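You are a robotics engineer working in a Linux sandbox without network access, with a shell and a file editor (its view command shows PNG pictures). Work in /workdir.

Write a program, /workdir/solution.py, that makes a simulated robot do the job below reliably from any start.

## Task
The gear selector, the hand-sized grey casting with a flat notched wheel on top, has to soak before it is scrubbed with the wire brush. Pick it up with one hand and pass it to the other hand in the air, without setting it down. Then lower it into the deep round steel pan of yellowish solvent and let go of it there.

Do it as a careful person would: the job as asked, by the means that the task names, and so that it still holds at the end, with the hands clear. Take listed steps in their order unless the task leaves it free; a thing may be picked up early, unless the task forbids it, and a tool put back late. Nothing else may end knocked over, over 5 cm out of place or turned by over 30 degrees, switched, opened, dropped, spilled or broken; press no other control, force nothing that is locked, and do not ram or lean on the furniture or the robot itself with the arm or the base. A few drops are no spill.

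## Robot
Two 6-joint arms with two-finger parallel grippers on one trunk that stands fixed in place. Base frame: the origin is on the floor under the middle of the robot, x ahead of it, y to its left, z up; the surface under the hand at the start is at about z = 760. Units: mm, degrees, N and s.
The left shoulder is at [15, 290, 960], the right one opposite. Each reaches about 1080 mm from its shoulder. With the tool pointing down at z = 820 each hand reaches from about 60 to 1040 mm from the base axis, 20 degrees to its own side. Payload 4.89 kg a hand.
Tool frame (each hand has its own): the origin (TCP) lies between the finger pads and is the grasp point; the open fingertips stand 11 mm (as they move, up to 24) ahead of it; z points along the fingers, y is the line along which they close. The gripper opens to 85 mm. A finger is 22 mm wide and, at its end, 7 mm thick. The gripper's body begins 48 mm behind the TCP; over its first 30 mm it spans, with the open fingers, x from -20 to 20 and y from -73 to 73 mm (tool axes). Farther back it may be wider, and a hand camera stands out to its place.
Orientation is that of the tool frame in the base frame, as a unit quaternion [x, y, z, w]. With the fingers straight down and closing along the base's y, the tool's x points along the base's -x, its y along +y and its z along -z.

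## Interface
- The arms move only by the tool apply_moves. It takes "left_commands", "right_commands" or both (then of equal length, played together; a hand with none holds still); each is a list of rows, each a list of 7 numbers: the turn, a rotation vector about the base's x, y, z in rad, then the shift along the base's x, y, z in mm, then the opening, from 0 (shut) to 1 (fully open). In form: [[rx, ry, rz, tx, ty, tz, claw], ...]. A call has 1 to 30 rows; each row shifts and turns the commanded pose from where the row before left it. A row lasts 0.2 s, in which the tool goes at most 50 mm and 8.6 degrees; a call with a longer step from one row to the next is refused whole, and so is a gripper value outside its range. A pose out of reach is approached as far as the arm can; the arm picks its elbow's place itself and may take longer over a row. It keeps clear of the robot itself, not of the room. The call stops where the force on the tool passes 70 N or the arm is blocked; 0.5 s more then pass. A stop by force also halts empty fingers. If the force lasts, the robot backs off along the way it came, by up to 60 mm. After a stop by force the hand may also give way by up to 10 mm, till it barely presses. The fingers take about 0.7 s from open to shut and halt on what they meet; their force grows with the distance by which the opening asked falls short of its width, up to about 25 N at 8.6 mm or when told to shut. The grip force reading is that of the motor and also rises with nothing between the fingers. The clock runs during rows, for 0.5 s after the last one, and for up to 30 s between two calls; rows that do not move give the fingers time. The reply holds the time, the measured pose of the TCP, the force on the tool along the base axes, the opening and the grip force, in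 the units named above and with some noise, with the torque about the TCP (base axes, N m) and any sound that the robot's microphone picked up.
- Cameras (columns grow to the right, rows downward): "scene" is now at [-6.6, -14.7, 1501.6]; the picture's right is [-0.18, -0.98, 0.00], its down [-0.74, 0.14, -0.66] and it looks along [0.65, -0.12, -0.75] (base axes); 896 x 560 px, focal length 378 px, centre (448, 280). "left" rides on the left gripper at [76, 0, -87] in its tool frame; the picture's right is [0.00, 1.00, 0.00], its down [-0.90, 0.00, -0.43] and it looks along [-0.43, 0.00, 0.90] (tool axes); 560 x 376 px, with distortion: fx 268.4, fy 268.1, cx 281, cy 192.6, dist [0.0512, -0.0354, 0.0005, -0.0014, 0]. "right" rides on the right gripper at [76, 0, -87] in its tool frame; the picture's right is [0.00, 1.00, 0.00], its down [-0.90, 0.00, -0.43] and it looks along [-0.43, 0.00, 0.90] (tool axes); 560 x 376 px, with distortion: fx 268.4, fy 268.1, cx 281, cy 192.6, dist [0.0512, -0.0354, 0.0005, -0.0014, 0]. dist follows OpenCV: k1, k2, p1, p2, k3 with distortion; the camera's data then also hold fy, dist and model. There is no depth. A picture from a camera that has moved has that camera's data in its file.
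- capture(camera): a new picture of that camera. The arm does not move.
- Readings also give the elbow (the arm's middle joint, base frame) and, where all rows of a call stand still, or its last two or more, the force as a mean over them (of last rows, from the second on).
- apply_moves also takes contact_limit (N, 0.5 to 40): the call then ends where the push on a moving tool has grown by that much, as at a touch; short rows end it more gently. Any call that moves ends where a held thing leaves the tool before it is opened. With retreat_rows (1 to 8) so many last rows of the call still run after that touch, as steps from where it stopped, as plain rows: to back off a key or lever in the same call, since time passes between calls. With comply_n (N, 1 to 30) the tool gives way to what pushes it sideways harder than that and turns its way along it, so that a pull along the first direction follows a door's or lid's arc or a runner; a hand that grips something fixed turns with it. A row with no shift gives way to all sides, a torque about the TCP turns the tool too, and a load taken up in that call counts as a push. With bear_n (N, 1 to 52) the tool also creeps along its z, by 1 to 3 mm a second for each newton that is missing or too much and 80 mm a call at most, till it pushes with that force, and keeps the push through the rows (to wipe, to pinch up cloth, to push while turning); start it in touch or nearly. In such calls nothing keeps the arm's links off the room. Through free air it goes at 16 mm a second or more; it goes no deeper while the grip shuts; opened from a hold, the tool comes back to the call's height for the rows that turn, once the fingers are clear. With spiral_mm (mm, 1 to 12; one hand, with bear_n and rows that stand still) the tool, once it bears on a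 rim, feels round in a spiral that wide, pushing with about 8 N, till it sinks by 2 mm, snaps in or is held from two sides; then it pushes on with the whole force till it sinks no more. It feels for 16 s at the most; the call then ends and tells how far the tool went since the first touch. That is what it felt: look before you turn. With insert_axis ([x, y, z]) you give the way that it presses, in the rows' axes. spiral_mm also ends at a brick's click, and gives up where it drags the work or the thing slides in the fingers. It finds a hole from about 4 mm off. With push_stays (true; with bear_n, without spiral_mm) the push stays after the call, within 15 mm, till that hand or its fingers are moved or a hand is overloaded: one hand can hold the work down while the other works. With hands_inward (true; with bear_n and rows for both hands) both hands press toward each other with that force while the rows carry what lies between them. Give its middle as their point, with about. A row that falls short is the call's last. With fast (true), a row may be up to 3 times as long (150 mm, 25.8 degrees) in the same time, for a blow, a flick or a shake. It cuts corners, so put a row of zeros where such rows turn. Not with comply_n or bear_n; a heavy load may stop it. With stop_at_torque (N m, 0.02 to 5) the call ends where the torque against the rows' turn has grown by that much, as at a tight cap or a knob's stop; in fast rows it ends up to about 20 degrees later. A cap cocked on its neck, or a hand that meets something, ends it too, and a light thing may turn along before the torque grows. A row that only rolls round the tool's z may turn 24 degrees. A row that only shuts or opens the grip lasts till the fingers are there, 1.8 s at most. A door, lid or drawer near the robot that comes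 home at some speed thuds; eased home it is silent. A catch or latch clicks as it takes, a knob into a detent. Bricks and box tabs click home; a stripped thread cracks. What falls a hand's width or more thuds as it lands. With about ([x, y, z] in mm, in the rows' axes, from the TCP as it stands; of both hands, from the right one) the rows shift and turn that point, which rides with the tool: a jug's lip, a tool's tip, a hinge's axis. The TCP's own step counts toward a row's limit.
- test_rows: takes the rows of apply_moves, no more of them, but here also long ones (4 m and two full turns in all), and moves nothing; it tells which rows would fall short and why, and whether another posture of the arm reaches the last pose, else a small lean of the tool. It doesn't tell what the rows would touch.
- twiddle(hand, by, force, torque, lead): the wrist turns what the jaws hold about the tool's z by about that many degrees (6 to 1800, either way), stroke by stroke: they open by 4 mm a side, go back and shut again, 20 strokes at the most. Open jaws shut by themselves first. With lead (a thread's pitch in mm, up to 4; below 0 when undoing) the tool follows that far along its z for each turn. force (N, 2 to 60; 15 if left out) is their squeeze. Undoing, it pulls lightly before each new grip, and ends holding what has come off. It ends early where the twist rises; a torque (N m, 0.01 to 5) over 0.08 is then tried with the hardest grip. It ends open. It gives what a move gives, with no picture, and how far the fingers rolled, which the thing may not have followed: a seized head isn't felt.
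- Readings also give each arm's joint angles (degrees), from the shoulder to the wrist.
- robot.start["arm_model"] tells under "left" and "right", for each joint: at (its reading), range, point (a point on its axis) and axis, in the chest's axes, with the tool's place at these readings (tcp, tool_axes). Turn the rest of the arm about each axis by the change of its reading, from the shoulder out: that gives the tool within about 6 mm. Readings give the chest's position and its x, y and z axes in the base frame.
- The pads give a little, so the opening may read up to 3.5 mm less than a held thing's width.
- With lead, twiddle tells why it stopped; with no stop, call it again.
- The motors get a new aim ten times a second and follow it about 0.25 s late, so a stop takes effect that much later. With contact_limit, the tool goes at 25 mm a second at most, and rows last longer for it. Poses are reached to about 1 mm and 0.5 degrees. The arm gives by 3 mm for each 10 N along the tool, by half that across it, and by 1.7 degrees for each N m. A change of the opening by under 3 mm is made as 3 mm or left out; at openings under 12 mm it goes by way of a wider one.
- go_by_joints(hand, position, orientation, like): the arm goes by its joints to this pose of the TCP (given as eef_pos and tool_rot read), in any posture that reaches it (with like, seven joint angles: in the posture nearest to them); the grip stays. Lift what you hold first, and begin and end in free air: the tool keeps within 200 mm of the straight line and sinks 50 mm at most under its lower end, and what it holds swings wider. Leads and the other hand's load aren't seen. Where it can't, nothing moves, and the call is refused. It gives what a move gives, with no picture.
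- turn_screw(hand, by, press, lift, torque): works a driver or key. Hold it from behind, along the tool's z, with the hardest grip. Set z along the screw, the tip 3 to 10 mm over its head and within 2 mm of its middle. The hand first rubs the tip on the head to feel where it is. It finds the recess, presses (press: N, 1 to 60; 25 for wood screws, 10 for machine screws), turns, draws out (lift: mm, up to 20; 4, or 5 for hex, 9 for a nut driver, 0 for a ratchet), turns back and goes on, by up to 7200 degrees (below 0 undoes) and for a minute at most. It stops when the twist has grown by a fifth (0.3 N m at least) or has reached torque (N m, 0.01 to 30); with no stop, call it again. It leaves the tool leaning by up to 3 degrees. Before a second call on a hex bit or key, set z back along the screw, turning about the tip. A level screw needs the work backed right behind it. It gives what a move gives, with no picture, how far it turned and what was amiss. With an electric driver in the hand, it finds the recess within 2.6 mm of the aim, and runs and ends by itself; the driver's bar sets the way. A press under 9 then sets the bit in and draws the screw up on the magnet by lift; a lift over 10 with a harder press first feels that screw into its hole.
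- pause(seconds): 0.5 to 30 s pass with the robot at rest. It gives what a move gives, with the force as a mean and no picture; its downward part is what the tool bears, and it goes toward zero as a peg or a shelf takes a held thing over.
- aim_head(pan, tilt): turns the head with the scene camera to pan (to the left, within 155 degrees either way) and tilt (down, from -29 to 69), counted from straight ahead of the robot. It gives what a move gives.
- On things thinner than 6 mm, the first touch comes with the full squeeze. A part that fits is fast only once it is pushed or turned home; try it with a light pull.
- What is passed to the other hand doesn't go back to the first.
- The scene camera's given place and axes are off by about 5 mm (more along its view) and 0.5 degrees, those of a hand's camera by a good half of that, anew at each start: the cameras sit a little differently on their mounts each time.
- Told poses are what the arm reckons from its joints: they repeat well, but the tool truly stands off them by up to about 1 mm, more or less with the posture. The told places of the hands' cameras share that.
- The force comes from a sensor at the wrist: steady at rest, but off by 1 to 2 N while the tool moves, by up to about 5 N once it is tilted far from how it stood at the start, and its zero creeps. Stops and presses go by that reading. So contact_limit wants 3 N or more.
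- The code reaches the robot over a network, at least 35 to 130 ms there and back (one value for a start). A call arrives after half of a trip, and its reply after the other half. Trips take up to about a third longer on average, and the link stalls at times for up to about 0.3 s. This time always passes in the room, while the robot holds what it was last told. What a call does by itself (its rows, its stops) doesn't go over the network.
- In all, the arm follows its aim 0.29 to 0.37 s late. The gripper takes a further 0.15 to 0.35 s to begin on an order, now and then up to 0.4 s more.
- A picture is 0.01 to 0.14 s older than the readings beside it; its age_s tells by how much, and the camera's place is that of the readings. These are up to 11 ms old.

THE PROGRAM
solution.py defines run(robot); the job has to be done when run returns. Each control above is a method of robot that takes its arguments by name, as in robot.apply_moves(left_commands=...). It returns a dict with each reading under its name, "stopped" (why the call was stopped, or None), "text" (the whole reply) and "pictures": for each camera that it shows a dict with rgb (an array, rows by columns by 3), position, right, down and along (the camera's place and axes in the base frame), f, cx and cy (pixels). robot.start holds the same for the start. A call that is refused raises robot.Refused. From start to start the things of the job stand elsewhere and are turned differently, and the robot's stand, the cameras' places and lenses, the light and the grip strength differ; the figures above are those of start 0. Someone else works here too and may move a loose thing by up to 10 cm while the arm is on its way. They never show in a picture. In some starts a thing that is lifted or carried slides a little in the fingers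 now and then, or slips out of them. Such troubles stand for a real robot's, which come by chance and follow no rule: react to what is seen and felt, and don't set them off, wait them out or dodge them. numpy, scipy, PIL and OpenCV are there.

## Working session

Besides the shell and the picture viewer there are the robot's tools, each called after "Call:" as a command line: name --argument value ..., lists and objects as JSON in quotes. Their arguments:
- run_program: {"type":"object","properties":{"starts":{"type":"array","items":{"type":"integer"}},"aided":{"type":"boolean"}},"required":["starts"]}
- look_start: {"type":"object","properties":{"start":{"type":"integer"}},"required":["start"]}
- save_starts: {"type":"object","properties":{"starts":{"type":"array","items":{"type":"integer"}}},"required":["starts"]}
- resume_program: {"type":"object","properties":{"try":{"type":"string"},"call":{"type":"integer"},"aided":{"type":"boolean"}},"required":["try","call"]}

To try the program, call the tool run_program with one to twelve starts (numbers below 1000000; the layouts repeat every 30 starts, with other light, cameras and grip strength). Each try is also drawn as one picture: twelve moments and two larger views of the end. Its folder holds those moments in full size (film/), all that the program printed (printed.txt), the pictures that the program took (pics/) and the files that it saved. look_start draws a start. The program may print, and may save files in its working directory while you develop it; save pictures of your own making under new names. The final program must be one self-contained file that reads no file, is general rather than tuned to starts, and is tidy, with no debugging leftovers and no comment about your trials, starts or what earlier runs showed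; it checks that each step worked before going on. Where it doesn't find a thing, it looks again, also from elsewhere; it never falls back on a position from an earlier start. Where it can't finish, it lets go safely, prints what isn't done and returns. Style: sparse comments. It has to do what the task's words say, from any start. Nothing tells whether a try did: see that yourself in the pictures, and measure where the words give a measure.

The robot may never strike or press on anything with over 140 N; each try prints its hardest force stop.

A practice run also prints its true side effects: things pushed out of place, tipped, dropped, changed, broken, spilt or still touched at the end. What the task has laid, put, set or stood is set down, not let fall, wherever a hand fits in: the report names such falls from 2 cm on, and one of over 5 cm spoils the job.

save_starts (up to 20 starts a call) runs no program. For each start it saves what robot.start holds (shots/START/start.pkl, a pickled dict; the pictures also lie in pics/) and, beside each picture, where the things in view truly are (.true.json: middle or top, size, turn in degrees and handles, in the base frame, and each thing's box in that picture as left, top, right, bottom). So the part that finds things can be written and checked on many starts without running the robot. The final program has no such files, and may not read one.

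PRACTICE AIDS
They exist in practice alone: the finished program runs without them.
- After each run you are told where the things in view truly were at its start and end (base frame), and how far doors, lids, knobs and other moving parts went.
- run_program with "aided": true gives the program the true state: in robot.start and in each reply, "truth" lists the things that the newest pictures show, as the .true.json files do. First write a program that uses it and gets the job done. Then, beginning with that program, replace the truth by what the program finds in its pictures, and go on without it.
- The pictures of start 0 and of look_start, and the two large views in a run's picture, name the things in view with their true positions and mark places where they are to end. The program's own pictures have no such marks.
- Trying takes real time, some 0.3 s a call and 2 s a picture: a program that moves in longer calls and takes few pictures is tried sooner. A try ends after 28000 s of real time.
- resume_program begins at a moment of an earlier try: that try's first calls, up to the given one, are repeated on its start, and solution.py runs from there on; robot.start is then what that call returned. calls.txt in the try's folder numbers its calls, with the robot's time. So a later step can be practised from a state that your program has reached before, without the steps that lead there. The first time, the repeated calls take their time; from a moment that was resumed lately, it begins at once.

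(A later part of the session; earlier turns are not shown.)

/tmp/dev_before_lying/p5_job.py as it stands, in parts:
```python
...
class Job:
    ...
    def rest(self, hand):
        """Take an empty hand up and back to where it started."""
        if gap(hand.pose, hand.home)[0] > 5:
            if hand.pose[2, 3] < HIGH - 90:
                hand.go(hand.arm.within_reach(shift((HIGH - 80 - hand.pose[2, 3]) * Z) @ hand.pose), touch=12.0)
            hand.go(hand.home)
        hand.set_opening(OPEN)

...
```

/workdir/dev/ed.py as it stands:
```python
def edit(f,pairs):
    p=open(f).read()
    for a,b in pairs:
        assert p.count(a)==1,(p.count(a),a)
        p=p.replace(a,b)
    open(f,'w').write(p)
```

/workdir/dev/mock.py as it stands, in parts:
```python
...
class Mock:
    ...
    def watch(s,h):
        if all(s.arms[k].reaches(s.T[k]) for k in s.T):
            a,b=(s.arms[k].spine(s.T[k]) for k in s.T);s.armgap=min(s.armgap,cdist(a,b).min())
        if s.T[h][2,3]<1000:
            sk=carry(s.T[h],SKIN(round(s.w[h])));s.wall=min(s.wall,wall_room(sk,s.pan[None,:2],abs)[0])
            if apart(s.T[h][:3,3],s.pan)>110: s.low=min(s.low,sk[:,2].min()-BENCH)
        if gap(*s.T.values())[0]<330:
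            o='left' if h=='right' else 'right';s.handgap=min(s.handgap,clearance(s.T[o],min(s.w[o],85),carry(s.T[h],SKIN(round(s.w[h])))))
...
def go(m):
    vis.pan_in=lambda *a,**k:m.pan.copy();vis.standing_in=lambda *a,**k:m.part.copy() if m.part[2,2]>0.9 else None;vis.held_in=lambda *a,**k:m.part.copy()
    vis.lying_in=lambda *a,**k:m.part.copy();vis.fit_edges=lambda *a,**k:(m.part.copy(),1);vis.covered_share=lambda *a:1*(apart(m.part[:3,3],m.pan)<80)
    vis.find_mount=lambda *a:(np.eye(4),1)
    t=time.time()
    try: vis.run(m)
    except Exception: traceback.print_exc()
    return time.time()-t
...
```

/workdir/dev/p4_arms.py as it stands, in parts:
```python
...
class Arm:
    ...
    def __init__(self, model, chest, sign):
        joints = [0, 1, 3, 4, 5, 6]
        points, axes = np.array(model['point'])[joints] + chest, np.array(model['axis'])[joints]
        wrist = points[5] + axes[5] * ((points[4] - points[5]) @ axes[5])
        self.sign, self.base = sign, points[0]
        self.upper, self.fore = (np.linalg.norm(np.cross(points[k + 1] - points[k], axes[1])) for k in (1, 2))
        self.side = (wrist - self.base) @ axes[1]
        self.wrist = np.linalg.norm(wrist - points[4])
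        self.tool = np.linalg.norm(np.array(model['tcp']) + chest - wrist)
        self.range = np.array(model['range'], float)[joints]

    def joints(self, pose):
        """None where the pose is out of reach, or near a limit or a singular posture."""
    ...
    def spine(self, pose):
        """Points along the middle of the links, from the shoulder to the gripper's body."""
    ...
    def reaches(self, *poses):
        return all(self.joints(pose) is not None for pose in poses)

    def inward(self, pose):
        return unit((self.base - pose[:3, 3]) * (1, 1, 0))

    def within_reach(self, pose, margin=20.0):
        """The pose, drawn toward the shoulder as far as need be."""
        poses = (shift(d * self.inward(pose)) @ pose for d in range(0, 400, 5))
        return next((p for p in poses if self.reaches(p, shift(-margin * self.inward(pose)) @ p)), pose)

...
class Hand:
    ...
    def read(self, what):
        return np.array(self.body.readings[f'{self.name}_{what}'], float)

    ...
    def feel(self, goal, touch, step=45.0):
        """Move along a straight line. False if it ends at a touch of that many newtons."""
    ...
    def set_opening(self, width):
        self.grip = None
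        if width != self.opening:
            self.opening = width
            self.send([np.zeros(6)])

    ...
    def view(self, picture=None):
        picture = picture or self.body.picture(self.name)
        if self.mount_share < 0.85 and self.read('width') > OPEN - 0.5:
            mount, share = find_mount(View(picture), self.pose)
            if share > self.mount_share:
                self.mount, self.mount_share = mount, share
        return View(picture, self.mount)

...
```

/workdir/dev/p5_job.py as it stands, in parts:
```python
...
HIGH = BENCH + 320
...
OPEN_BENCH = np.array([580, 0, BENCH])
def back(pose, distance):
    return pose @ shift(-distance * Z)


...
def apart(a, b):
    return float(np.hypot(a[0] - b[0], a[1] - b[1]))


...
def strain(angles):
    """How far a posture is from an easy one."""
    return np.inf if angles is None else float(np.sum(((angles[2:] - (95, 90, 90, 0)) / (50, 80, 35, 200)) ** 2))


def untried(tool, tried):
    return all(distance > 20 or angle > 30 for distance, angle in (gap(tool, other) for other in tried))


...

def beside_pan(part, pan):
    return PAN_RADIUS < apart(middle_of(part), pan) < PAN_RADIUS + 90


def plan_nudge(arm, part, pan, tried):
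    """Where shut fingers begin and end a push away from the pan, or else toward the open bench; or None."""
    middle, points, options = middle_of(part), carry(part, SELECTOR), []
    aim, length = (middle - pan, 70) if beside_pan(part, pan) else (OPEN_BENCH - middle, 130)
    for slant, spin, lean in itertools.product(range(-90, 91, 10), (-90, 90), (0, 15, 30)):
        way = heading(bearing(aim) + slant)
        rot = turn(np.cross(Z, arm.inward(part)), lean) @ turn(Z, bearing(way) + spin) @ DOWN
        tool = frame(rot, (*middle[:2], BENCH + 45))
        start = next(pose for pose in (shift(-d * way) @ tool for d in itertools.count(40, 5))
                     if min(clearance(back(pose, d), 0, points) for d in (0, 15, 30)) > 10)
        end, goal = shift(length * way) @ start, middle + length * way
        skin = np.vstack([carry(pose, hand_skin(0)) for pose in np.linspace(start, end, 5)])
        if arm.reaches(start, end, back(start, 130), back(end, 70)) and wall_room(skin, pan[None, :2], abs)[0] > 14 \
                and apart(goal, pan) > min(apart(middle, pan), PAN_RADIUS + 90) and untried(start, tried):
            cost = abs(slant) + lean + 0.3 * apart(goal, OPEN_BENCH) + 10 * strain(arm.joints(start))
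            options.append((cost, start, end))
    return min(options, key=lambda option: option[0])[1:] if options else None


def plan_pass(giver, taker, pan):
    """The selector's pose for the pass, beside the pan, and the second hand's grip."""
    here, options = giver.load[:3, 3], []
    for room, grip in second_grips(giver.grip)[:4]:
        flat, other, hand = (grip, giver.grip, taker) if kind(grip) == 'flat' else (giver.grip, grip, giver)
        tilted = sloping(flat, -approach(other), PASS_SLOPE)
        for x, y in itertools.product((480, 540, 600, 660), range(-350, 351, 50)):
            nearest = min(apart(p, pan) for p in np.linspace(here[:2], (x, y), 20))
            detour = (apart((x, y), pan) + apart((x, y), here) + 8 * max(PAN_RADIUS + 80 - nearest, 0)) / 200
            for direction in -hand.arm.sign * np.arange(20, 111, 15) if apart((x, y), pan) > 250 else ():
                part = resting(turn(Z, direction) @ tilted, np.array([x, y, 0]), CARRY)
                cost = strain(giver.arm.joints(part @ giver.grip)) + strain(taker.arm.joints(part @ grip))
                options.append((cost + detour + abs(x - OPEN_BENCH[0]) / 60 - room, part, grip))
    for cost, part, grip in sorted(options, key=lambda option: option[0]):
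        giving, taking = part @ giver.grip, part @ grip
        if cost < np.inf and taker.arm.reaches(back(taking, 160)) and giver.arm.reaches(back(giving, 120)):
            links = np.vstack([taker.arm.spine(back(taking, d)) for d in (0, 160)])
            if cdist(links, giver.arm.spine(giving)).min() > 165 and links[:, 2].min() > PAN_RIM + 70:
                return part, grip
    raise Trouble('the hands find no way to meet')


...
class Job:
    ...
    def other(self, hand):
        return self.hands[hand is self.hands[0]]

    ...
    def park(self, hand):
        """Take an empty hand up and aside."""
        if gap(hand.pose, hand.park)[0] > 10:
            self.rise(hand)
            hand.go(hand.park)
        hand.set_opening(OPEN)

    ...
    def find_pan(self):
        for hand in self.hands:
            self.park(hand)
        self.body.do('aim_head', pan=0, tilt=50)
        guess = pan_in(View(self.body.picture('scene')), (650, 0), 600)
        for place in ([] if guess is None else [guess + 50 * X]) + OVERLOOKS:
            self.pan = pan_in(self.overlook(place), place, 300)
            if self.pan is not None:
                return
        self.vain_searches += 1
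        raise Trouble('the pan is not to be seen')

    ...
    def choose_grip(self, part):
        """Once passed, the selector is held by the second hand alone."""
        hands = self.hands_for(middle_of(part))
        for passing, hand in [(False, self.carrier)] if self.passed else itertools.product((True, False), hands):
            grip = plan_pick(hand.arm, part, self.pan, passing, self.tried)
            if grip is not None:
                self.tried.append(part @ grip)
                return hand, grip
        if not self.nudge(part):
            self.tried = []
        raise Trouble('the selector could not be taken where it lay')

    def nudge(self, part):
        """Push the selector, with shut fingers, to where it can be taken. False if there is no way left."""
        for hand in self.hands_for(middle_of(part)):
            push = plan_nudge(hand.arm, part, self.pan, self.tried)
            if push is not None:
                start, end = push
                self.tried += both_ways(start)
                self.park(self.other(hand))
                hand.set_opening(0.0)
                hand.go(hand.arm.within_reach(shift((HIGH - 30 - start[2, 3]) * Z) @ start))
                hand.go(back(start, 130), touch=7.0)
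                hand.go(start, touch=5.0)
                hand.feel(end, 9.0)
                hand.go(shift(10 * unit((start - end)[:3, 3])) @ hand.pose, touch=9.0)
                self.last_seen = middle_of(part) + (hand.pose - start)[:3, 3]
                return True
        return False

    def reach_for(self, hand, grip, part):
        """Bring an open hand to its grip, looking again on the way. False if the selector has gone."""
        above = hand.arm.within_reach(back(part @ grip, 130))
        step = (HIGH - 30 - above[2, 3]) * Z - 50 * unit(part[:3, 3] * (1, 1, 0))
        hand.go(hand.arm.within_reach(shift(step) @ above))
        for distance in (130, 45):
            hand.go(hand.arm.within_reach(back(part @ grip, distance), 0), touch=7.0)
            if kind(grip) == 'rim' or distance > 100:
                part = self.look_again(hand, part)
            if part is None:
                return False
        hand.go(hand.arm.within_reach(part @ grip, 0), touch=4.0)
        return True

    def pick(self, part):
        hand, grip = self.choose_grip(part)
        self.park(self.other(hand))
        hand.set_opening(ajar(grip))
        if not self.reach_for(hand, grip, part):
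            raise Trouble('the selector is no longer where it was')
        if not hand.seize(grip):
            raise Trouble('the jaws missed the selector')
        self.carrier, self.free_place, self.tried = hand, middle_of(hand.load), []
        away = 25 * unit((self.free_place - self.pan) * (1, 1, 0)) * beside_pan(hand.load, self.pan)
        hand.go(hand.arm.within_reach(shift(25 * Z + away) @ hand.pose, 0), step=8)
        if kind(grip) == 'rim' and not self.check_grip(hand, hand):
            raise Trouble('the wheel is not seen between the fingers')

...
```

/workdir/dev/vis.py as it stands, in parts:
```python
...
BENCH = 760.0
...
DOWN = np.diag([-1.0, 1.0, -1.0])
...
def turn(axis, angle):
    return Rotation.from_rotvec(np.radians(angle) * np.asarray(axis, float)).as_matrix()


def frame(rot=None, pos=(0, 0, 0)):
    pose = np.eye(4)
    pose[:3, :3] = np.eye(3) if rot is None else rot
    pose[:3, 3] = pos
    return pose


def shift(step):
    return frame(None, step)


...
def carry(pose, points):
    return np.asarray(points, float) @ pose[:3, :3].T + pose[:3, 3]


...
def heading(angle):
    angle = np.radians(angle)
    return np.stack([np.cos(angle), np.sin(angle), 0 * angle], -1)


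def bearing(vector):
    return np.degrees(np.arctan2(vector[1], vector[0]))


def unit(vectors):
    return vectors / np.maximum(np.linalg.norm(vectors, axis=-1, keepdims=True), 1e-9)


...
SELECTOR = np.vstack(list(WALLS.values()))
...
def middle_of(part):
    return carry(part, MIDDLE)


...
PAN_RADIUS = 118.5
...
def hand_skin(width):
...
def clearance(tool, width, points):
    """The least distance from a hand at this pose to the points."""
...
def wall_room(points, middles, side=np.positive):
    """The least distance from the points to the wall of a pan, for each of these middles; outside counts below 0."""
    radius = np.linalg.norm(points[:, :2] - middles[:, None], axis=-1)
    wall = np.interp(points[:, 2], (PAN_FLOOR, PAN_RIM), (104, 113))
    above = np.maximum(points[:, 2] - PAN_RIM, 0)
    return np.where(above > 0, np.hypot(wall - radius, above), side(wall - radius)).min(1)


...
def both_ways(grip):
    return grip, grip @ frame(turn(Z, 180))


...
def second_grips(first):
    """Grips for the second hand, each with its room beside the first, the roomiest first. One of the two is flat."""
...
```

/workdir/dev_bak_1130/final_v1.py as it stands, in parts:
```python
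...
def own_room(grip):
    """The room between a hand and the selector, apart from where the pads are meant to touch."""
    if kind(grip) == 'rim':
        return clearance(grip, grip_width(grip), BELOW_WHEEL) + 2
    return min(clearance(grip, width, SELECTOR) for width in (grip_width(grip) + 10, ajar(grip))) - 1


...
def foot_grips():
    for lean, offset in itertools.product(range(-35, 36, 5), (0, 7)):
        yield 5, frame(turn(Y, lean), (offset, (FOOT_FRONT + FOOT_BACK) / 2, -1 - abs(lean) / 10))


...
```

View /workdir/start0/pics/000_scene.png

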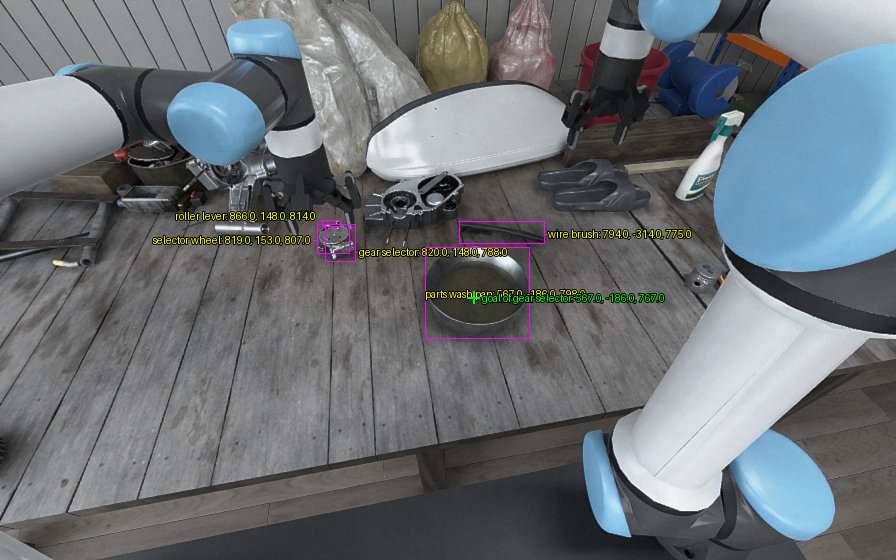

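```bash
cd /workdir && cp -r dev dev_bak_1530 && python - <<'E'
import sys;sys.path.insert(0,'dev')
from ed import edit
p=open('dev/p5_job.py').read()
a=p.index('def plan_nudge');b=p.index('def plan_pass')
p=p[:a]+'''def awkwardness(place, pan, picker):
    """Grows toward the clutter, toward the end of an arm's reach and toward the pan."""
    return 0.3 * apart(place, OPEN_BENCH) + max(apart(place, picker.base) - 700, 0) \\
        + 3 * max(PAN_RADIUS + 100 - apart(place, pan), 0)


def plan_nudge(hands, part, pan, picker, tried):
    """A hand, and where its shut fingers begin and end a push that makes the selector easier to take; or None."""
    middle, points, options = middle_of(part), carry(part, SELECTOR), []
    for way, length in itertools.product(heading(np.arange(0, 360, 10.0)), (70, 130)):
        loss = np.mean([awkwardness(middle + share * length * way, pan, picker) for share in (0.5, 1)]) \\
            - awkwardness(middle, pan, picker)
        for hand, spin, lean in itertools.product(hands, (-90, 90), (0, 15, 30)) if loss < 25 else ():
            rot = turn(np.cross(Z, hand.arm.inward(part)), lean) @ turn(Z, bearing(way) + spin) @ DOWN
            tool = frame(rot, (*middle[:2], BENCH + 45))
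            options.append((loss + lean + 10 * strain(hand.arm.joints(tool)), hand, tool, way, length))
    for cost, hand, tool, way, length in sorted(options, key=lambda option: option[0]):
        if cost == np.inf:
            break
        start = next(pose for pose in (shift(-d * way) @ tool for d in itertools.count(40, 5))
                     if min(clearance(back(pose, d), 0, points) for d in (0, 15, 30)) > 10)
        end = shift(length * way) @ start
        skin = np.vstack([carry(pose, hand_skin(0)) for pose in np.linspace(start, end, 5)])
        if untried(start, tried) and hand.arm.reaches(start, end, back(start, 130), back(end, 70)) \\
                and wall_room(skin, pan[None, :2], abs)[0] > 14:
            return hand, start, end
    return None


'''+p[b:]
a=p.index('    def nudge');b=p.index('    def reach_for')
p=p[:a]+'''    def nudge(self, part, hand, start, end):
        self.tried += both_ways(start)
        self.park(self.other(hand))
        hand.set_opening(0.0)
        hand.go(hand.arm.within_reach(shift((HIGH - 30 - start[2, 3]) * Z) @ start))
        hand.go(back(start, 130), touch=7.0)
        hand.go(start, touch=5.0)
        hand.feel(end, 9.0)
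        self.last_seen = middle_of(part) + (hand.pose - start)[:3, 3]
        hand.go(shift(10 * unit((start - end)[:3, 3])) @ hand.pose, touch=9.0)

'''+p[b:]
open('dev/p5_job.py','w').write(p)
edit('dev/p5_job.py',[('''        if not self.nudge(part):
            self.tried = []
''','''        push = plan_nudge(hands, part, self.pan, (self.carrier if self.passed else hands[0]).arm, self.tried)
        if push is None:
            self.tried = []
        else:
            self.nudge(part, *push)
'''),
('''def beside_pan(part, pan):
    return PAN_RADIUS < apart(middle_of(part), pan) < PAN_RADIUS + 90


''',''),
('''        away = 25 * unit((self.free_place - self.pan) * (1, 1, 0)) * beside_pan(hand.load, self.pan)
''','''        beside_pan = PAN_RADIUS < apart(self.free_place, self.pan) < PAN_RADIUS + 90
        away = 25 * unit((self.free_place - self.pan) * (1, 1, 0)) * beside_pan
''')])
edit('dev/p4_arms.py',[('''        self.range = np.array(model['range'], float)[joints]
''','''        self.range = np.array(model['range'], float)[joints]
        self.neighbour = None
'''),
('''        return all(self.joints(pose) is not None for pose in poses)
''','''        """Whether it gets to these poses, past the other arm at rest."""
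        return all(self.joints(pose) is not None and cdist(self.spine(pose), self.neighbour).min() > 165
                   for pose in poses)
'''),
('''        for hand in self.hands:
            hand.view(robot''','''        for hand, other in itertools.permutations(self.hands):
            hand.arm.neighbour = other.arm.spine(other.park)
            hand.view(robot''')])
edit('dev/mock.py',[("if all(s.arms[k].reaches(s.T[k]) for k in s.T):","if all(s.arms[k].joints(s.T[k]) is not None for k in s.T):")])
E
./build.sh; export OMP_NUM_THREADS=1; (timeout 550 python dev/mock.py rLF 1 > /tmp/m1) & (timeout 550 python dev/mock.py rLF 2 > /tmp/m2); wait; cat /tmp/m1 /tmp/m2 | cut -c1-250
```

```text
1339 solution.py
0 [821. 151.] pan [ 567. -186.] clock 171 cpu 3 end 41 arms 241 hands 7.5 low 32 wall 18/21 (3, array([503., 241.])) l:rim10 r:flat53 r:flat27  [] 
1 [1028.  117.] pan [ 521. -379.] clock 183 cpu 22 end 13 arms 168 hands 6.5 low 33 wall 46/34 (1, array([443., 191.])) l:rim35 r:flat52 r:foot24  [] 
2 [977.  55.] pan [ 485. -116.] clock 181 cpu 3 end 41 arms 207 hands 13.1 low 30 wall 7/9 (2, array([ 651., -250.])) l:rim20 r:flat52 r:flat15  [] 
3 [777. 279.] pan [ 568. -214.] clock 178 cpu 3 end 41 arms 194 hands 7.5 low 30 wall 7/9 (2, array([653., 145.])) l:rim10 r:flat52 r:flat15  [] 
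4 [820. 144.] pan [ 521. -129.] clock 181 cpu 3 end 18 arms 225 hands 7.5 low 22 wall 25/19 (3, array([606., 278.])) l:rim10 r:flat52 r:foot48  [] 
5 [808.  79.] pan [539. -69.] clock 267 cpu 5 end 13 arms 260 hands 7.5 low 21 wall 44/31 (1, array([867., 270.])) l:rim10 r:flat52 r:foot27 212 ['the selector could not be taken where it lay', 'the selector could not be taken where it lay'] 
6 [817.  94.] pan [501.  12.] clock 226 cpu 4 end 41 arms 217 hands 7.5 low 21 wall 7/9 (2, array([643., 232.])) l:rim10 r:flat52 r:flat15 116 ['the selector could not be taken where it lay'] 
7 [1023.  195.] pan [567.  90.] clock 164 cpu 3 end 13 arms 202 hands 10.0 low 33 wall 46/34 (1, array([304.,  87.])) l:rim25 r:flat52 r:foot24  [] 
8 [905. 107.] pan [ 453. -131.] clock 173 cpu 3 end 13 arms 225 hands 7.5 low 32 wall 46/34 (1, array([687., 115.])) l:rim10 r:flat52 r:foot24  [] 
9 [740.  97.] pan [480. -30.] clock 166 cpu 3 end 41 arms 194 hands 7.5 low 30 wall 7/9 (2, array([ 477., -365.])) l:rim10 r:flat52 r:flat15  [] 
10 [849. 214.] pan [ 607. -287.] clock 181 cpu 3 end 41 arms 225 hands 7.5 low 30 wall 7/11 (2, array([607., 186.])) l:rim10 r:flat52 r:flat15  [] 
11 [780. 131.] pan [499. -22.] clock 167 cpu 3 end 41 arms 215 hands 7.5 low 30 wall 7/9 (2, array([343.,  82.])) l:rim10 r:flat52 r:flat15  [] 
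12 [834.  97.] pan [ 626. -295.] clock 160 cpu 3 end 13 arms 260 hands 7.5 low 32 wall 46/34 (1, array([738., -29.])) l:rim10 r:flat53 r:foot24  [] 
13 [949. 119.] pan [ 544. -353.] clock 166 cpu 3 end 13 arms 273 hands 9.1 low 28 wall 46/34 (1, array([684.,  45.])) l:rim14 r:flat52 r:foot24  [] 
14 [871.  93.] pan [ 607. -207.] clock 161 cpu 3 end 13 arms 260 hands 7.5 low 32 wall 46/34 (1, array([426.,  16.])) l:rim10 r:flat53 r:foot24  [] 
15 [976.  52.] pan [ 453. -290.] clock 172 cpu 3 end 35 arms 270 hands 9.9 low 30 wall 7/8 (2, array([ 853., -129.])) l:rim20 r:flat52 r:flat15  [] 
16 [876.  88.] pan [ 609. -188.] clock 168 cpu 3 end 13 arms 253 hands 7.8 low 33 wall 46/34 (1, array([ 942., -149.])) l:rim5 r:flat52 r:foot24  [] 
17 [885. 103.] pan [543. -45.] clock 166 cpu 3 end 13 arms 260 hands 7.5 low 32 wall 46/34 (1, array([327.,  47.])) l:rim10 r:flat52 r:foot24  [] 
18 [980. 106.] pan [576. -24.] clock 193 cpu 3 end 35 arms 267 hands 6.1 low 30 wall 7/8 (2, array([512., 330.])) l:rim20 r:flat52 r:flat15  [] 
19 [822.  78.] pan [ 520. -342.] clock 162 cpu 3 end 35 arms 256 hands 7.5 low 30 wall 7/8 (2, array([ 402., -192.])) l:rim10 r:flat52 r:flat15  [] 
20 [874. 192.] pan [ 535. -254.] clock 160 cpu 3 end 13 arms 241 hands 7.5 low 32 wall 46/34 (1, array([554.,  88.])) l:rim10 r:flat53 r:foot24  [] 
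21 [927. 117.] pan [576. -13.] clock 157 cpu 3 end 13 arms 239 hands 4.8 low 33 wall 46/34 (1, array([ 675., -215.])) l:rim5 r:flat52 r:foot24  [] 
22 [1051.  196.] pan [ 600. -221.] clock 176 cpu 3 end 41 arms 214 hands 19.9 low 32 wall 17/19 (4, array([ 693., -412.])) l:rim45 r:flat52 r:flat29  [] 
23 [891. 107.] pan [ 635. -372.] clock 154 cpu 3 end 13 arms 260 hands 7.5 low 32 wall 46/34 (1, array([ 727., -198.])) l:rim10 r:flat53 r:foot24  [] 
24 [833.  89.] pan [ 477. -212.] clock 168 cpu 3 end 41 arms 256 hands 7.5 low 32 wall 17/18 (4, array([ 838., -158.])) l:rim10 r:flat52 r:flat29  [] 
25 [1032.  101.] pan [ 533. -363.] clock 182 cpu 17 end 35 arms 169 hands 6.5 low 30 wall 7/8 (2, array([324.,  91.])) l:rim35 r:flat52 r:flat15  [] 
26 [885. 142.] pan [ 540. -248.] clock 233 cpu 4 end 13 arms 232 hands 7.8 low 18 wall 46/34 (1, array([900.,  66.])) l:rim5 r:flat52 r:foot24 108 ['the selector could not be taken where it lay'] 
27 [963. 209.] pan [615.  87.] clock 168 cpu 3 end 41 arms 183 hands 4.8 low 30 wall 7/11 (2, array([555., 269.])) l:rim5 r:flat52 r:flat15  [] 
28 [872.  90.] pan [ 536. -251.] clock 166 cpu 3 end 41 arms 171 hands 7.5 low 32 wall 18/18 (3, array([319.,   9.])) l:rim10 r:flat53 r:flat27  [] 
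29 [935. 159.] pan [628.  39.] clock 157 cpu 3 end 35 arms 218 hands 4.8 low 30 wall 8/10 (2, array([792., -89.])) l:rim5 r:flat52 r:flat15  [] 
0 [821. 151.] pan [ 567. -186.] clock 181 cpu 3 end 13 arms 241 hands 7.5 low 32 wall 33/34 (1, array([870.,  18.])) l:rim10 r:flat53 r:foot24  [] 
1 [1028.  117.] pan [ 521. -379.] clock 186 cpu 23 end 13 arms 169 hands 6.5 low 33 wall 44/31 (1, array([678., 136.])) l:rim35 r:flat52 r:foot27  [] 
2 [977.  55.] pan [ 485. -116.] clock 189 cpu 3 end 13 arms 207 hands 13.1 low 32 wall 46/34 (1, array([427., 297.])) l:rim20 r:flat52 r:foot24  [] 
3 [777. 279.] pan [ 568. -214.] clock 178 cpu 3 end 13 arms 194 hands 7.5 low 32 wall 46/34 (1, array([765.,  81.])) l:rim10 r:flat52 r:foot24  [] 
4 [820. 144.] pan [ 521. -129.] clock 170 cpu 3 end 18 arms 225 hands 7.5 low 22 wall 15/19 (3, array([742., -11.])) l:rim10 r:flat52 r:foot48  [] 
5 [808.  79.] pan [539. -69.] clock 167 cpu 3 end 35 arms 260 hands 7.5 low 30 wall 7/8 (2, array([388., 149.])) l:rim10 r:flat52 r:flat15  [] 
6 [817.  94.] pan [501.  12.] clock 187 cpu 3 end 32 arms 217 hands 7.5 low 25 wall 6/7 (2, array([768., 116.])) l:rim10 r:flat52 r:flat29  [] 
7 [1023.  195.] pan [567.  90.] clock 162 cpu 3 end 13 arms 202 hands 10.0 low 33 wall 46/34 (1, array([760., -84.])) l:rim25 r:flat52 r:foot24  [] 
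8 [905. 107.] pan [ 453. -131.] clock 173 cpu 3 end 15 arms 209 hands 7.5 low 32 wall 36/34 (5, array([550., 211.])) l:rim10 r:flat52 r:foot43  [] 
9 [740.  97.] pan [480. -30.] clock 165 cpu 3 end 41 arms 194 hands 7.5 low 32 wall 18/19 (3, array([ 367., -283.])) l:rim10 r:flat52 r:flat27  [] 
10 [849. 214.] pan [ 607. -287.] clock 158 cpu 3 end 13 arms 225 hands 7.5 low 32 wall 46/34 (1, array([326.,  78.])) l:rim10 r:flat52 r:foot24  [] 
11 [780. 131.] pan [499. -22.] clock 182 cpu 3 end 13 arms 218 hands 7.5 low 32 wall 44/31 (1, array([591., 318.])) l:rim10 r:flat52 r:foot27  [] 
12 [834.  97.] pan [ 626. -295.] clock 161 cpu 3 end 13 arms 260 hands 7.5 low 32 wall 46/34 (1, array([385., -77.])) l:rim10 r:flat53 r:foot24  [] 
13 [949. 119.] pan [ 544. -353.] clock 171 cpu 3 end 13 arms 273 hands 9.1 low 28 wall 46/34 (1, array([313.,  76.])) l:rim14 r:flat52 r:foot24  [] 
14 [871.  93.] pan [ 607. -207.] clock 166 cpu 3 end 13 arms 260 hands 7.5 low 32 wall 46/34 (1, array([828.,  16.])) l:rim10 r:flat53 r:foot24  [] 
15 [976.  52.] pan [ 453. -290.] clock 170 cpu 3 end 41 arms 270 hands 9.9 low 32 wall 17/18 (4, array([ 675., -136.])) l:rim20 r:flat52 r:flat29  [] 
16 [876.  88.] pan [ 609. -188.] clock 164 cpu 3 end 15 arms 196 hands 7.8 low 33 wall 36/34 (5, array([414., 200.])) l:rim5 r:flat52 r:foot43  [] 
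17 [885. 103.] pan [543. -45.] clock 173 cpu 3 end 41 arms 260 hands 7.5 low 32 wall 18/19 (3, array([ 521., -248.])) l:rim10 r:flat52 r:flat27  [] 
18 [980. 106.] pan [576. -24.] clock 177 cpu 3 end 41 arms 267 hands 6.1 low 30 wall 7/11 (2, array([ 662., -304.])) l:rim20 r:flat52 r:flat15  [] 
19 [822.  78.] pan [ 520. -342.] clock 164 cpu 3 end 13 arms 256 hands 7.5 low 32 wall 44/31 (1, array([607., 241.])) l:rim10 r:flat52 r:foot27  [] 
20 [874. 192.] pan [ 535. -254.] clock 211 cpu 4 end 41 arms 166 hands 7.5 low 21 wall 17/18 (4, array([380., 241.])) l:rim10 r:flat53 r:flat29 120 ['the selector could not be taken where it lay'] 
21 [927. 117.] pan [576. -13.] clock 165 cpu 3 end 41 arms 239 hands 4.8 low 30 wall 7/11 (2, array([ 749., -140.])) l:rim5 r:flat52 r:flat15  [] 
22 [1051.  196.] pan [ 600. -221.] clock 178 cpu 4 end 35 arms 214 hands 19.9 low 30 wall 8/10 (2, array([ 551., -542.])) l:rim45 r:flat52 r:flat15  [] 
23 [891. 107.] pan [ 635. -372.] clock 160 cpu 3 end 41 arms 260 hands 7.5 low 30 wall 7/9 (2, array([ 531., -587.])) l:rim10 r:flat53 r:flat15  [] 
24 [833.  89.] pan [ 477. -212.] clock 168 cpu 3 end 41 arms 256 hands 7.5 low 32 wall 17/18 (4, array([503., 202.])) l:rim10 r:flat52 r:flat29  [] 
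25 [1032.  101.] pan [ 533. -363.] clock 186 cpu 18 end 41 arms 169 hands 6.5 low 32 wall 17/18 (4, array([777., -79.])) l:rim35 r:flat52 r:flat29  [] 
26 [885. 142.] pan [ 540. -248.] clock 216 cpu 4 end 22 arms 232 hands 7.8 low 18 wall 23/10 (5, array([ 861., -177.])) l:rim5 r:flat52 r:foot43 118 ['the selector could not be taken where it lay'] 
27 [963. 209.] pan [615.  87.] clock 269 cpu 4 end 41 arms 183 hands 4.8 low 21 wall 7/11 (2, array([738., 313.])) l:rim5 r:flat52 r:flat15 230 ['the selector could not be taken where it lay', 'the selector could not be taken where it lay'] 
28 [872.  90.] pan [ 536. -251.] clock 164 cpu 3 end 41 arms 260 hands 7.5 low 30 wall 7/9 (2, array([302., -98.])) l:rim10 r:flat53 r:flat15  [] 
29 [935. 159.] pan [628.  39.] clock 160 cpu 3 end 41 arms 218 hands 4.8 low 30 wall 7/11 (2, array([ 469., -118.])) l:rim5 r:flat52 r:flat15  [] 
```

```bash
cd /workdir && export OMP_NUM_THREADS=1; timeout 200 python -m cProfile -s cumtime dev/mock.py x 0 1 2>&1 | grep -E "vis.py|pan \[" | head -24
```

```text
1 [1028.  117.] pan [ 521. -379.] clock 147 cpu 22 end 41 arms 169 hands 6.5 low 33 wall 17/18  l:rim35 r:flat52  [] 
        1    0.000    0.000   22.316   22.316 vis.py:1315(run)
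        1    0.000    0.000   22.281   22.281 vis.py:1299(run)
        1    0.000    0.000   22.281   22.281 vis.py:1270(attempt)
        1    0.000    0.000   19.796   19.796 vis.py:1162(pick)
        1    0.000    0.000   19.669   19.669 vis.py:1122(choose_grip)
        1    0.021    0.021   19.669   19.669 vis.py:933(plan_pick)
       43    0.041    0.001   19.664    0.457 vis.py:675(second_grips)
     7789    9.627    0.001   18.898    0.002 vis.py:591(clearance)
     5736    0.013    0.000   17.779    0.003 vis.py:684(<genexpr>)
        1    0.000    0.000    1.853    1.853 vis.py:1203(hand_over)
     3096    0.056    0.000    1.385    0.000 vis.py:654(flat_grips)
      267    0.835    0.003    1.105    0.004 vis.py:582(hand_skin)
        1    0.000    0.000    0.992    0.992 vis.py:1193(present)
        1    0.011    0.011    0.913    0.913 vis.py:983(plan_pass)
     7280    0.238    0.000    0.794    0.000 vis.py:718(joints)
       30    0.010    0.000    0.736    0.025 vis.py:816(feel)
       26    0.000    0.000    0.681    0.026 vis.py:831(go)
       40    0.001    0.000    0.623    0.016 vis.py:812(send)
       41    0.000    0.000    0.623    0.015 vis.py:876(do)
        1    0.002    0.002    0.590    0.590 vis.py:1(<module>)
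     1127    0.032    0.000    0.325    0.000 vis.py:741(spine)
        1    0.000    0.000    0.307    0.307 vis.py:1227(hover)
     1785    0.002    0.000    0.294    0.000 vis.py:751(reaches)
```

```bash
cd /workdir && export OMP_NUM_THREADS=1; (for f in x mp s; do timeout 250 python dev/mock.py $f 3; done > /tmp/m1) & (for f in lL rL lLF; do timeout 250 python dev/mock.py $f 4; done > /tmp/m2); wait; cat /tmp/m1 /tmp/m2 > /tmp/m; wc -l /tmp/m; grep -v "\[\] *$" /tmp/m | cut -c1-260; python - <<'E'
import re
L=open('/tmp/m').read().split('\n')
for k in ('cpu','end','arms','hands','low','wall'):
    v=[float(re.search(k+r' (-?[\d.]+)',l).group(1)) for l in L if k in l]
    print(k,min(v),max(v))
E
```

```text
Still running in the background as job /tmp/bash_jobs.1000/46b870b15af2 (pid 9897).
```

```bash
cat /tmp/bash_jobs.1000/46b870b15af2/stdout
```

```text
127 /tmp/m
21 [991.  76.] pan [500. -41.] clock 190 cpu 61 end 40 arms 194 hands 7.5 low 32 wall 18/20  l:rim35 l:rim10 r:flat52  ['the hands find no way to meet'] 
2 [977.  55.] pan [ 485. -116.] clock 1035 cpu 110 end 276 arms 379 hands 999.0 low 32 wall 100/999 (1, array([607., 330.])) l:rim20 l:foot24 l:foot24 l:foot24 l:foot24 l:foot24 l:foot24 l:foot24 l:foot24 l:foot24 l:foot24 l:foot24 l:foot24 l:foot24 l:foot24 l
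3 [777. 279.] pan [ 568. -214.] clock 993 cpu 99 end 346 arms 457 hands 999.0 low 32 wall 197/999 (1, array([560., 333.])) l:rim10 l:foot24 l:foot24 l:foot24 l:foot24 l:foot24 l:foot24 l:foot24 l:foot24 l:foot24 l:foot24 l:foot24 l:foot24 l:foot24 l:foot24 l:f
0 [821. 151.] pan [ 567. -186.] clock 224 cpu 5 end 41 arms 241 hands 7.5 low 21 wall 17/19 (4, array([543.,  11.])) l:rim10 r:flat53 r:flat29 58 ['the selector could not be taken where it lay'] 
2 [977.  55.] pan [ 485. -116.] clock 1003 cpu 79 end 362 arms 379 hands 999.0 low 32 wall 171/999 (1, array([618., 549.])) l:rim20 l:foot24 l:foot24 l:foot24 l:foot24 l:foot24 l:foot24 l:foot24 l:foot24 l:foot24 l:foot24 l:foot24 l:foot24 l:foot24 l:foot24 l:
3 [777. 279.] pan [ 568. -214.] clock 1013 cpu 82 end 565 arms 457 hands 999.0 low 32 wall 279/999 (1, array([522., 555.])) l:rim10 l:foot24 l:foot24 l:foot24 l:foot24 l:foot24 l:foot24 l:foot24 l:foot24 l:foot24 l:foot24 l:foot24 l:foot24 l:foot24 l:foot24 l:
cpu 2.0 110.0
end 3.0 565.0
arms 160.0 457.0
hands 2.3 999.0
low 21.0 34.0
wall 0.0 279.0
```

```bash
cd /workdir && export OMP_NUM_THREADS=1; grep -c . /tmp/m1 /tmp/m2; grep -n "wall 0" /tmp/m | cut -c1-200; grep -n "l:foot" /tmp/m2 | cut -c1-170 | head -20; cat > /tmp/t.py <<'E'
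import sys;sys.argv=['x']
sys.path.insert(0,'/workdir/dev')
import mock
from mock import *
seed,i=4,2
rng=np.random.default_rng(100*seed+i)
m=Mock(i,rng,drop=('left',int(rng.integers(3,7))),rest=int(rng.choice([1,1,1,2,2,2,3,4,5])))
op=vis.plan_pass
class Stop(BaseException):pass
def pp(g,t,pan):
    try: return op(g,t,pan)
    except vis.Trouble:
        print('fail',[ (round(r,1)) for r,_ in vis.second_grips(g.grip)])
        for h in (g,t): h.arm.neighbour=np.array([[9e3,0,0]])
        try:
            part,grip=op(g,t,pan);print('ok without',part[:3,3],(part@grip)[:3].round(2),(part@g.grip)[:3].round(2))
        except vis.Trouble: print('fails without too')
        raise Stop
vis.plan_pass=pp
try: go(m)
except Stop: pass
E
timeout 200 python /tmp/t.py
```

```text
/tmp/m1:90
/tmp/m2:37
63:2 [977.  55.] pan [ 485. -116.] clock 142 cpu 2 end 32 arms 211 hands 10.4 low 32 wall 0/7  l:rim20 r:flat52  [] 
83:22 [1051.  196.] pan [ 600. -221.] clock 130 cpu 3 end 32 arms 218 hands 17.5 low 34 wall 0/6  l:rim45 r:flat52  [] 
3:2 [977.  55.] pan [ 485. -116.] clock 1035 cpu 110 end 276 arms 379 hands 999.0 low 32 wall 100/999 (1, array([607., 330.])) l:rim20 l:foot24 l:foot24 l:foot24 l:foot24
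4:3 [777. 279.] pan [ 568. -214.] clock 993 cpu 99 end 346 arms 457 hands 999.0 low 32 wall 197/999 (1, array([560., 333.])) l:rim10 l:foot24 l:foot24 l:foot24 l:foot24 l
35:2 [977.  55.] pan [ 485. -116.] clock 1003 cpu 79 end 362 arms 379 hands 999.0 low 32 wall 171/999 (1, array([618., 549.])) l:rim20 l:foot24 l:foot24 l:foot24 l:foot24
36:3 [777. 279.] pan [ 568. -214.] clock 1013 cpu 82 end 565 arms 457 hands 999.0 low 32 wall 279/999 (1, array([522., 555.])) l:rim10 l:foot24 l:foot24 l:foot24 l:foot24
Trouble: the selector slipped out of the left hand
fail []
fails without too
```

```bash
cd /workdir && export OMP_NUM_THREADS=1; cat > /tmp/t.py <<'E'
import sys;sys.path.insert(0,'/workdir/dev')
import numpy as np, importlib
v=importlib.import_module(sys.argv[1])
for _,g in v.foot_grips():
    r=v.own_room(g)
    if r>1:
        print(round(np.degrees(np.arcsin(g[0,2]))),g[:3,3].round(1),round(r,1),[[ (round(float(r),1),round(v.bearing(-s[:3,2]))) for r,s in v.second_grips(w)[:3]] for w in v.both_ways(g)],flush=True)
E
(timeout 300 python /tmp/t.py vis > /tmp/a) & (timeout 300 python /tmp/t.py final_v1 > /tmp/b); wait; cat /tmp/a; echo; cat /tmp/b; grep -n "def foot_grips" -A25 dev/final_v1.py; grep -n "def second_grips" -A16 dev/final_v1.py; grep -n "^SOLIDS\|^SELECTOR\|^PARTS\|^def .*box\|^def block" -A14 dev/final_v1.py | head -70
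```

```text
-35 [ 0.   4.8 -4.5] 3.8 [[(1.6, -130), (1.6, -130)], [(1.6, -130), (1.6, -130)]]
-35 [ 7.   4.8 -4.5] 1.1 [[(3.4, -130), (3.4, -130), (3.1, -125)], [(3.4, -130), (3.4, -130), (3.1, -125)]]
-30 [ 0.   4.8 -4. ] 3.9 [[(2.4, -130), (2.4, -130)], [(2.4, -130), (2.4, -130)]]
-25 [ 0.   4.8 -3.5] 3.4 [[(3.1, -130), (3.1, -130)], [(3.1, -130), (3.1, -130)]]
-20 [ 0.   4.8 -3. ] 1.8 [[(3.2, -130), (3.2, -130)], [(3.2, -130), (3.2, -130)]]
-20 [ 7.   4.8 -3. ] 1.1 [[(6.2, -125), (6.2, -125), (4.8, -120)], [(6.2, -125), (6.2, -125), (4.8, -120)]]
-15 [ 7.   4.8 -2.5] 1.2 [[(6.2, -125), (6.2, -125), (5.0, -120)], [(6.2, -125), (6.2, -125), (5.0, -120)]]
-10 [ 7.   4.8 -2. ] 1.1 [[(6.2, -125), (6.2, -125), (5.7, -120)], [(6.2, -125), (6.2, -125), (5.7, -120)]]
10 [ 7.   4.8 -2. ] 1.1 [[(3.4, -130), (3.4, -130), (2.0, -125)], [(3.4, -130), (3.4, -130), (2.0, -125)]]
15 [ 7.   4.8 -2.5] 1.2 [[], []]
20 [ 0.   4.8 -3. ] 1.8 [[], []]
20 [ 7.   4.8 -3. ] 1.1 [[], []]
25 [ 0.   4.8 -3.5] 3.4 [[], []]
30 [ 0.   4.8 -4. ] 3.9 [[], []]
35 [ 0.   4.8 -4.5] 3.8 [[], []]
35 [ 7.   4.8 -4.5] 1.1 [[], []]

-35 [ 0.   4.8 -4.5] 4.0 [[(1.6, -130), (1.6, -130)], [(1.6, -130), (1.6, -130)]]
-35 [ 7.   4.8 -4.5] 4.0 [[(3.4, -130), (3.4, -130), (3.1, -125)], [(3.4, -130), (3.4, -130), (3.1, -125)]]
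-30 [ 0.   4.8 -4. ] 4.0 [[(2.4, -130), (2.4, -130)], [(2.4, -130), (2.4, -130)]]
-30 [ 7.   4.8 -4. ] 4.0 [[(5.1, -125), (5.1, -125), (3.4, -130)], [(5.1, -125), (5.1, -125), (3.4, -130)]]
-25 [ 0.   4.8 -3.5] 4.0 [[(3.1, -130), (3.1, -130)], [(3.1, -130), (3.1, -130)]]
-25 [ 7.   4.8 -3.5] 4.0 [[(6.2, -125), (6.2, -125), (4.4, -120)], [(6.2, -125), (6.2, -125), (4.4, -120)]]
-20 [ 0.   4.8 -3. ] 4.0 [[(3.2, -130), (3.2, -130)], [(3.2, -130), (3.2, -130)]]
-20 [ 7.   4.8 -3. ] 4.0 [[(6.2, -125), (6.2, -125), (4.8, -120)], [(6.2, -125), (6.2, -125), (4.8, -120)]]
-15 [ 0.   4.8 -2.5] 4.0 [[(3.4, -130), (3.4, -130)], [(3.4, -130), (3.4, -130)]]
-15 [ 7.   4.8 -2.5] 4.0 [[(6.2, -125), (6.2, -125), (5.0, -120)], [(6.2, -125), (6.2, -125), (5.0, -120)]]
-10 [ 0.   4.8 -2. ] 4.0 [[(3.4, -130), (3.4, -130), (2.7, -125)], [(3.4, -130), (3.4, -130), (2.7, -125)]]
-10 [ 7.   4.8 -2. ] 4.0 [[(6.2, -125), (6.2, -125), (5.7, -120)], [(6.2, -125), (6.2, -125), (5.7, -120)]]
-5 [ 0.   4.8 -1.5] 4.0 [[(3.4, -130), (3.4, -130), (2.1, -125)], [(3.4, -130), (3.4, -130), (2.1, -125)]]
-5 [ 7.   4.8 -1.5] 4.0 [[(6.2, -125), (6.2, -125), (4.6, -130)], [(6.2, -125), (6.2, -125), (4.6, -130)]]
0 [ 0.   4.8 -1. ] 4.0 [[(1.7, -130), (1.7, -130)], [(1.7, -130), (1.7, -130)]]
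0 [ 7.   4.8 -1. ] 4.0 [[(4.6, -125), (4.6, -125), (3.4, -130)], [(4.6, -125), (4.6, -125), (3.4, -130)]]
5 [ 0.   4.8 -1.5] 4.0 [[], []]
5 [ 7.   4.8 -1.5] 4.0 [[(3.4, -130), (3.4, -130), (3.2, -125)], [(3.4, -130), (3.4, -130), (3.2, -125)]]
10 [ 0.   4.8 -2. ] 4.0 [[], []]
10 [ 7.   4.8 -2. ] 4.0 [[(3.4, -130), (3.4, -130), (2.0, -125)], [(3.4, -130), (3.4, -130), (2.0, -125)]]
15 [ 0.   4.8 -2.5] 4.0 [[], []]
15 [ 7.   4.8 -2.5] 4.0 [[], []]
20 [ 0.   4.8 -3. ] 4.0 [[], []]
20 [ 7.   4.8 -3. ] 4.0 [[], []]
25 [ 0.   4.8 -3.5] 4.0 [[], []]
25 [ 7.   4.8 -3.5] 4.0 [[], []]
30 [ 0.   4.8 -4. ] 4.0 [[], []]
30 [ 7.   4.8 -4. ] 4.0 [[], []]
35 [ 0.   4.8 -4.5] 4.0 [[], []]
35 [ 7.   4.8 -4.5] 4.0 [[], []]
543:def foot_grips():
544-    for lean, offset in itertools.product(range(-35, 36, 5), (0, 7)):
545-        yield 5, frame(turn(Y, lean), (offset, (FOOT_FRONT + FOOT_BACK) / 2, -1 - abs(lean) / 10))
546-
547-
548-def flat_grips(sides, radius):
549-    """Those whose upper finger passes the fittings, each with its room there."""
550-    fittings = np.vstack([SOLIDS[name] for name in ('clamp', 'lever', 'cable block')])
551-    for side, offset in itertools.product(sides, (0, -4.5, 4.5, -9, 9)):
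552-        out = heading(float(side))
553-        grip = frame(np.column_stack([np.cross(out, Z), Z, -out]), MIDDLE + radius * out + offset * np.cross(Z, out))
554-        room = clearance(grip, WHEEL_TOP + 2, fittings[fittings[:, 2] > WHEEL_TOP])
555-        if room > 2:
556-            yield room - 0.1 * abs(offset), grip
557-
558-
559-def first_grips(part):
560-    """Grips that take the selector off the bench, the best first."""
561-    if part[2, 2] > 0.9:
562-        return rim_grips(range(-50, 51, 5), range(-10, 11, 5))
563-    grips = [*foot_grips(), *flat_grips(range(0, 360, 5), 22)]
564-    grips = [(np.degrees(np.arccos(-0.999 * part[2, :3] @ grip[:3, 2])) - 5 * min(room, 5), grip)
565-             for room, grip in grips]
566-    return [grip for cost, grip in sorted(grips, key=lambda option: option[0]) if cost < 25]
567-
568-
569:def second_grips(first):
570-    """Grips for the second hand, each with its room beside the first, the roomiest first. One of the two is flat."""
571-    skin = carry(first, np.vstack([hand_skin(grip_width(first)), hand_skin(ajar(first))]))
572-    skin = skin[np.linalg.norm(skin - MIDDLE, axis=1) < 190]
573-    if kind(first) == 'flat':
574-        grips = [(own_room(grip), grip) for grip in rim_grips((-20, -10, 0, 10), (0,))]
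575-    else:
576-        grips = [(room, grip) for room, grip in flat_grips((*range(65, 121, 5), *range(225, 251, 5)), 28)
577-                 if abs(grip[:3, 2] @ first[:3, 1]) < 0.87]
578-    grips = [(min(room, *(clearance(way, width, skin) for width in (grip_width(way), ajar(way)))), way)
579-             for room, grip in grips for way in both_ways(grip)]
580-    return sorted((option for option in grips if option[0] > 1.5), key=lambda option: -option[0])
581-
582-
583-# ---------------------------------------------------------------- arms
584-
585-class Trouble(Exception):
224:def block(x0, x1, y0, y1, low, high):
225-    return prism([(x0, y0), (x1, y0), (x1, y1), (x0, y1)], low, high)
226-
227-
228-def arc(radius, first, last):
229-    return list(radius * heading(np.arange(first, last + 1, 15.0))[:, :2])
230-
231-
232-WHEEL_TOP = 54.8
233-WHEEL_RADIUS = 38.6
234-FOOT_FRONT, FOOT_BACK = -23.0, 32.5
235-MIDDLE = np.array([0, 0, WHEEL_TOP / 2])
236:SOLIDS = {
237-    'foot': prism([(41.5, -23), *(np.array(arc(1, 0, 180)) * (41.5, 37.5) - (0, 5)), (-41.5, -23)], 0, 38),
238-    'plate': prism([*arc(34.5, -155, 100), (-25, 32.5), (-52, 29), (-58, 25), (-60, 18), (-48, 0)], 38, 42),
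239-    'flange': np.vstack([block(-57, 57, -23, -17, 16, 26), block(-36, 36, -23, -17, 0, 42)]),
240-    'shift arm': block(-7, 7, -52, -23, 23, 27),
241-    'knob': block(-8, 8, -52, -44, 11, 29),
242-    'bracket': block(30, 46, 12, 28, 24, 44),
243-    'cable block': block(46, 61, 4, 37, 34, 57),
244-    'wheel': prism(arc(WHEEL_RADIUS, 0, 345), 45, WHEEL_TOP),
245-    'clamp': block(4, 20, -27, -18, 56, 62),
246-    'lever': prism([(-37, 27), (-43, 29), (-48, 26), (-45, 0), (-52, -13), (-47, -16), (-35, 0)], 56, 60)}
247-CORNERS = [points[ConvexHull(points).vertices] for points in SOLIDS.values()]
248:SELECTOR = np.vstack(list(SOLIDS.values()))
249-# What points up in each of the ways that it can rest.
250-RESTS = unit(np.array([(0, 0, 1), (-0.03, -0.09, -1), (0.12, -0.98, 0.12), (-0.52, 0.72, -0.45), (0.34, 0.81, -0.48),
251-                       (0.97, 0.11, -0.21)]))
252-
253-
254-def levelled(rot, up):
255-    """The attitude nearest to rot in which this direction of the selector points up."""
256-    return Rotation.align_vectors([Z], [rot @ up])[0].as_matrix() @ rot
257-
258-
259-def resting(rot, place, floor):
260-    """The selector's pose in this attitude, on a floor, with its middle over a place."""
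261-    return frame(rot, (*(place - rot @ MIDDLE)[:2], floor - np.min(SELECTOR @ rot[2])))
262-
```

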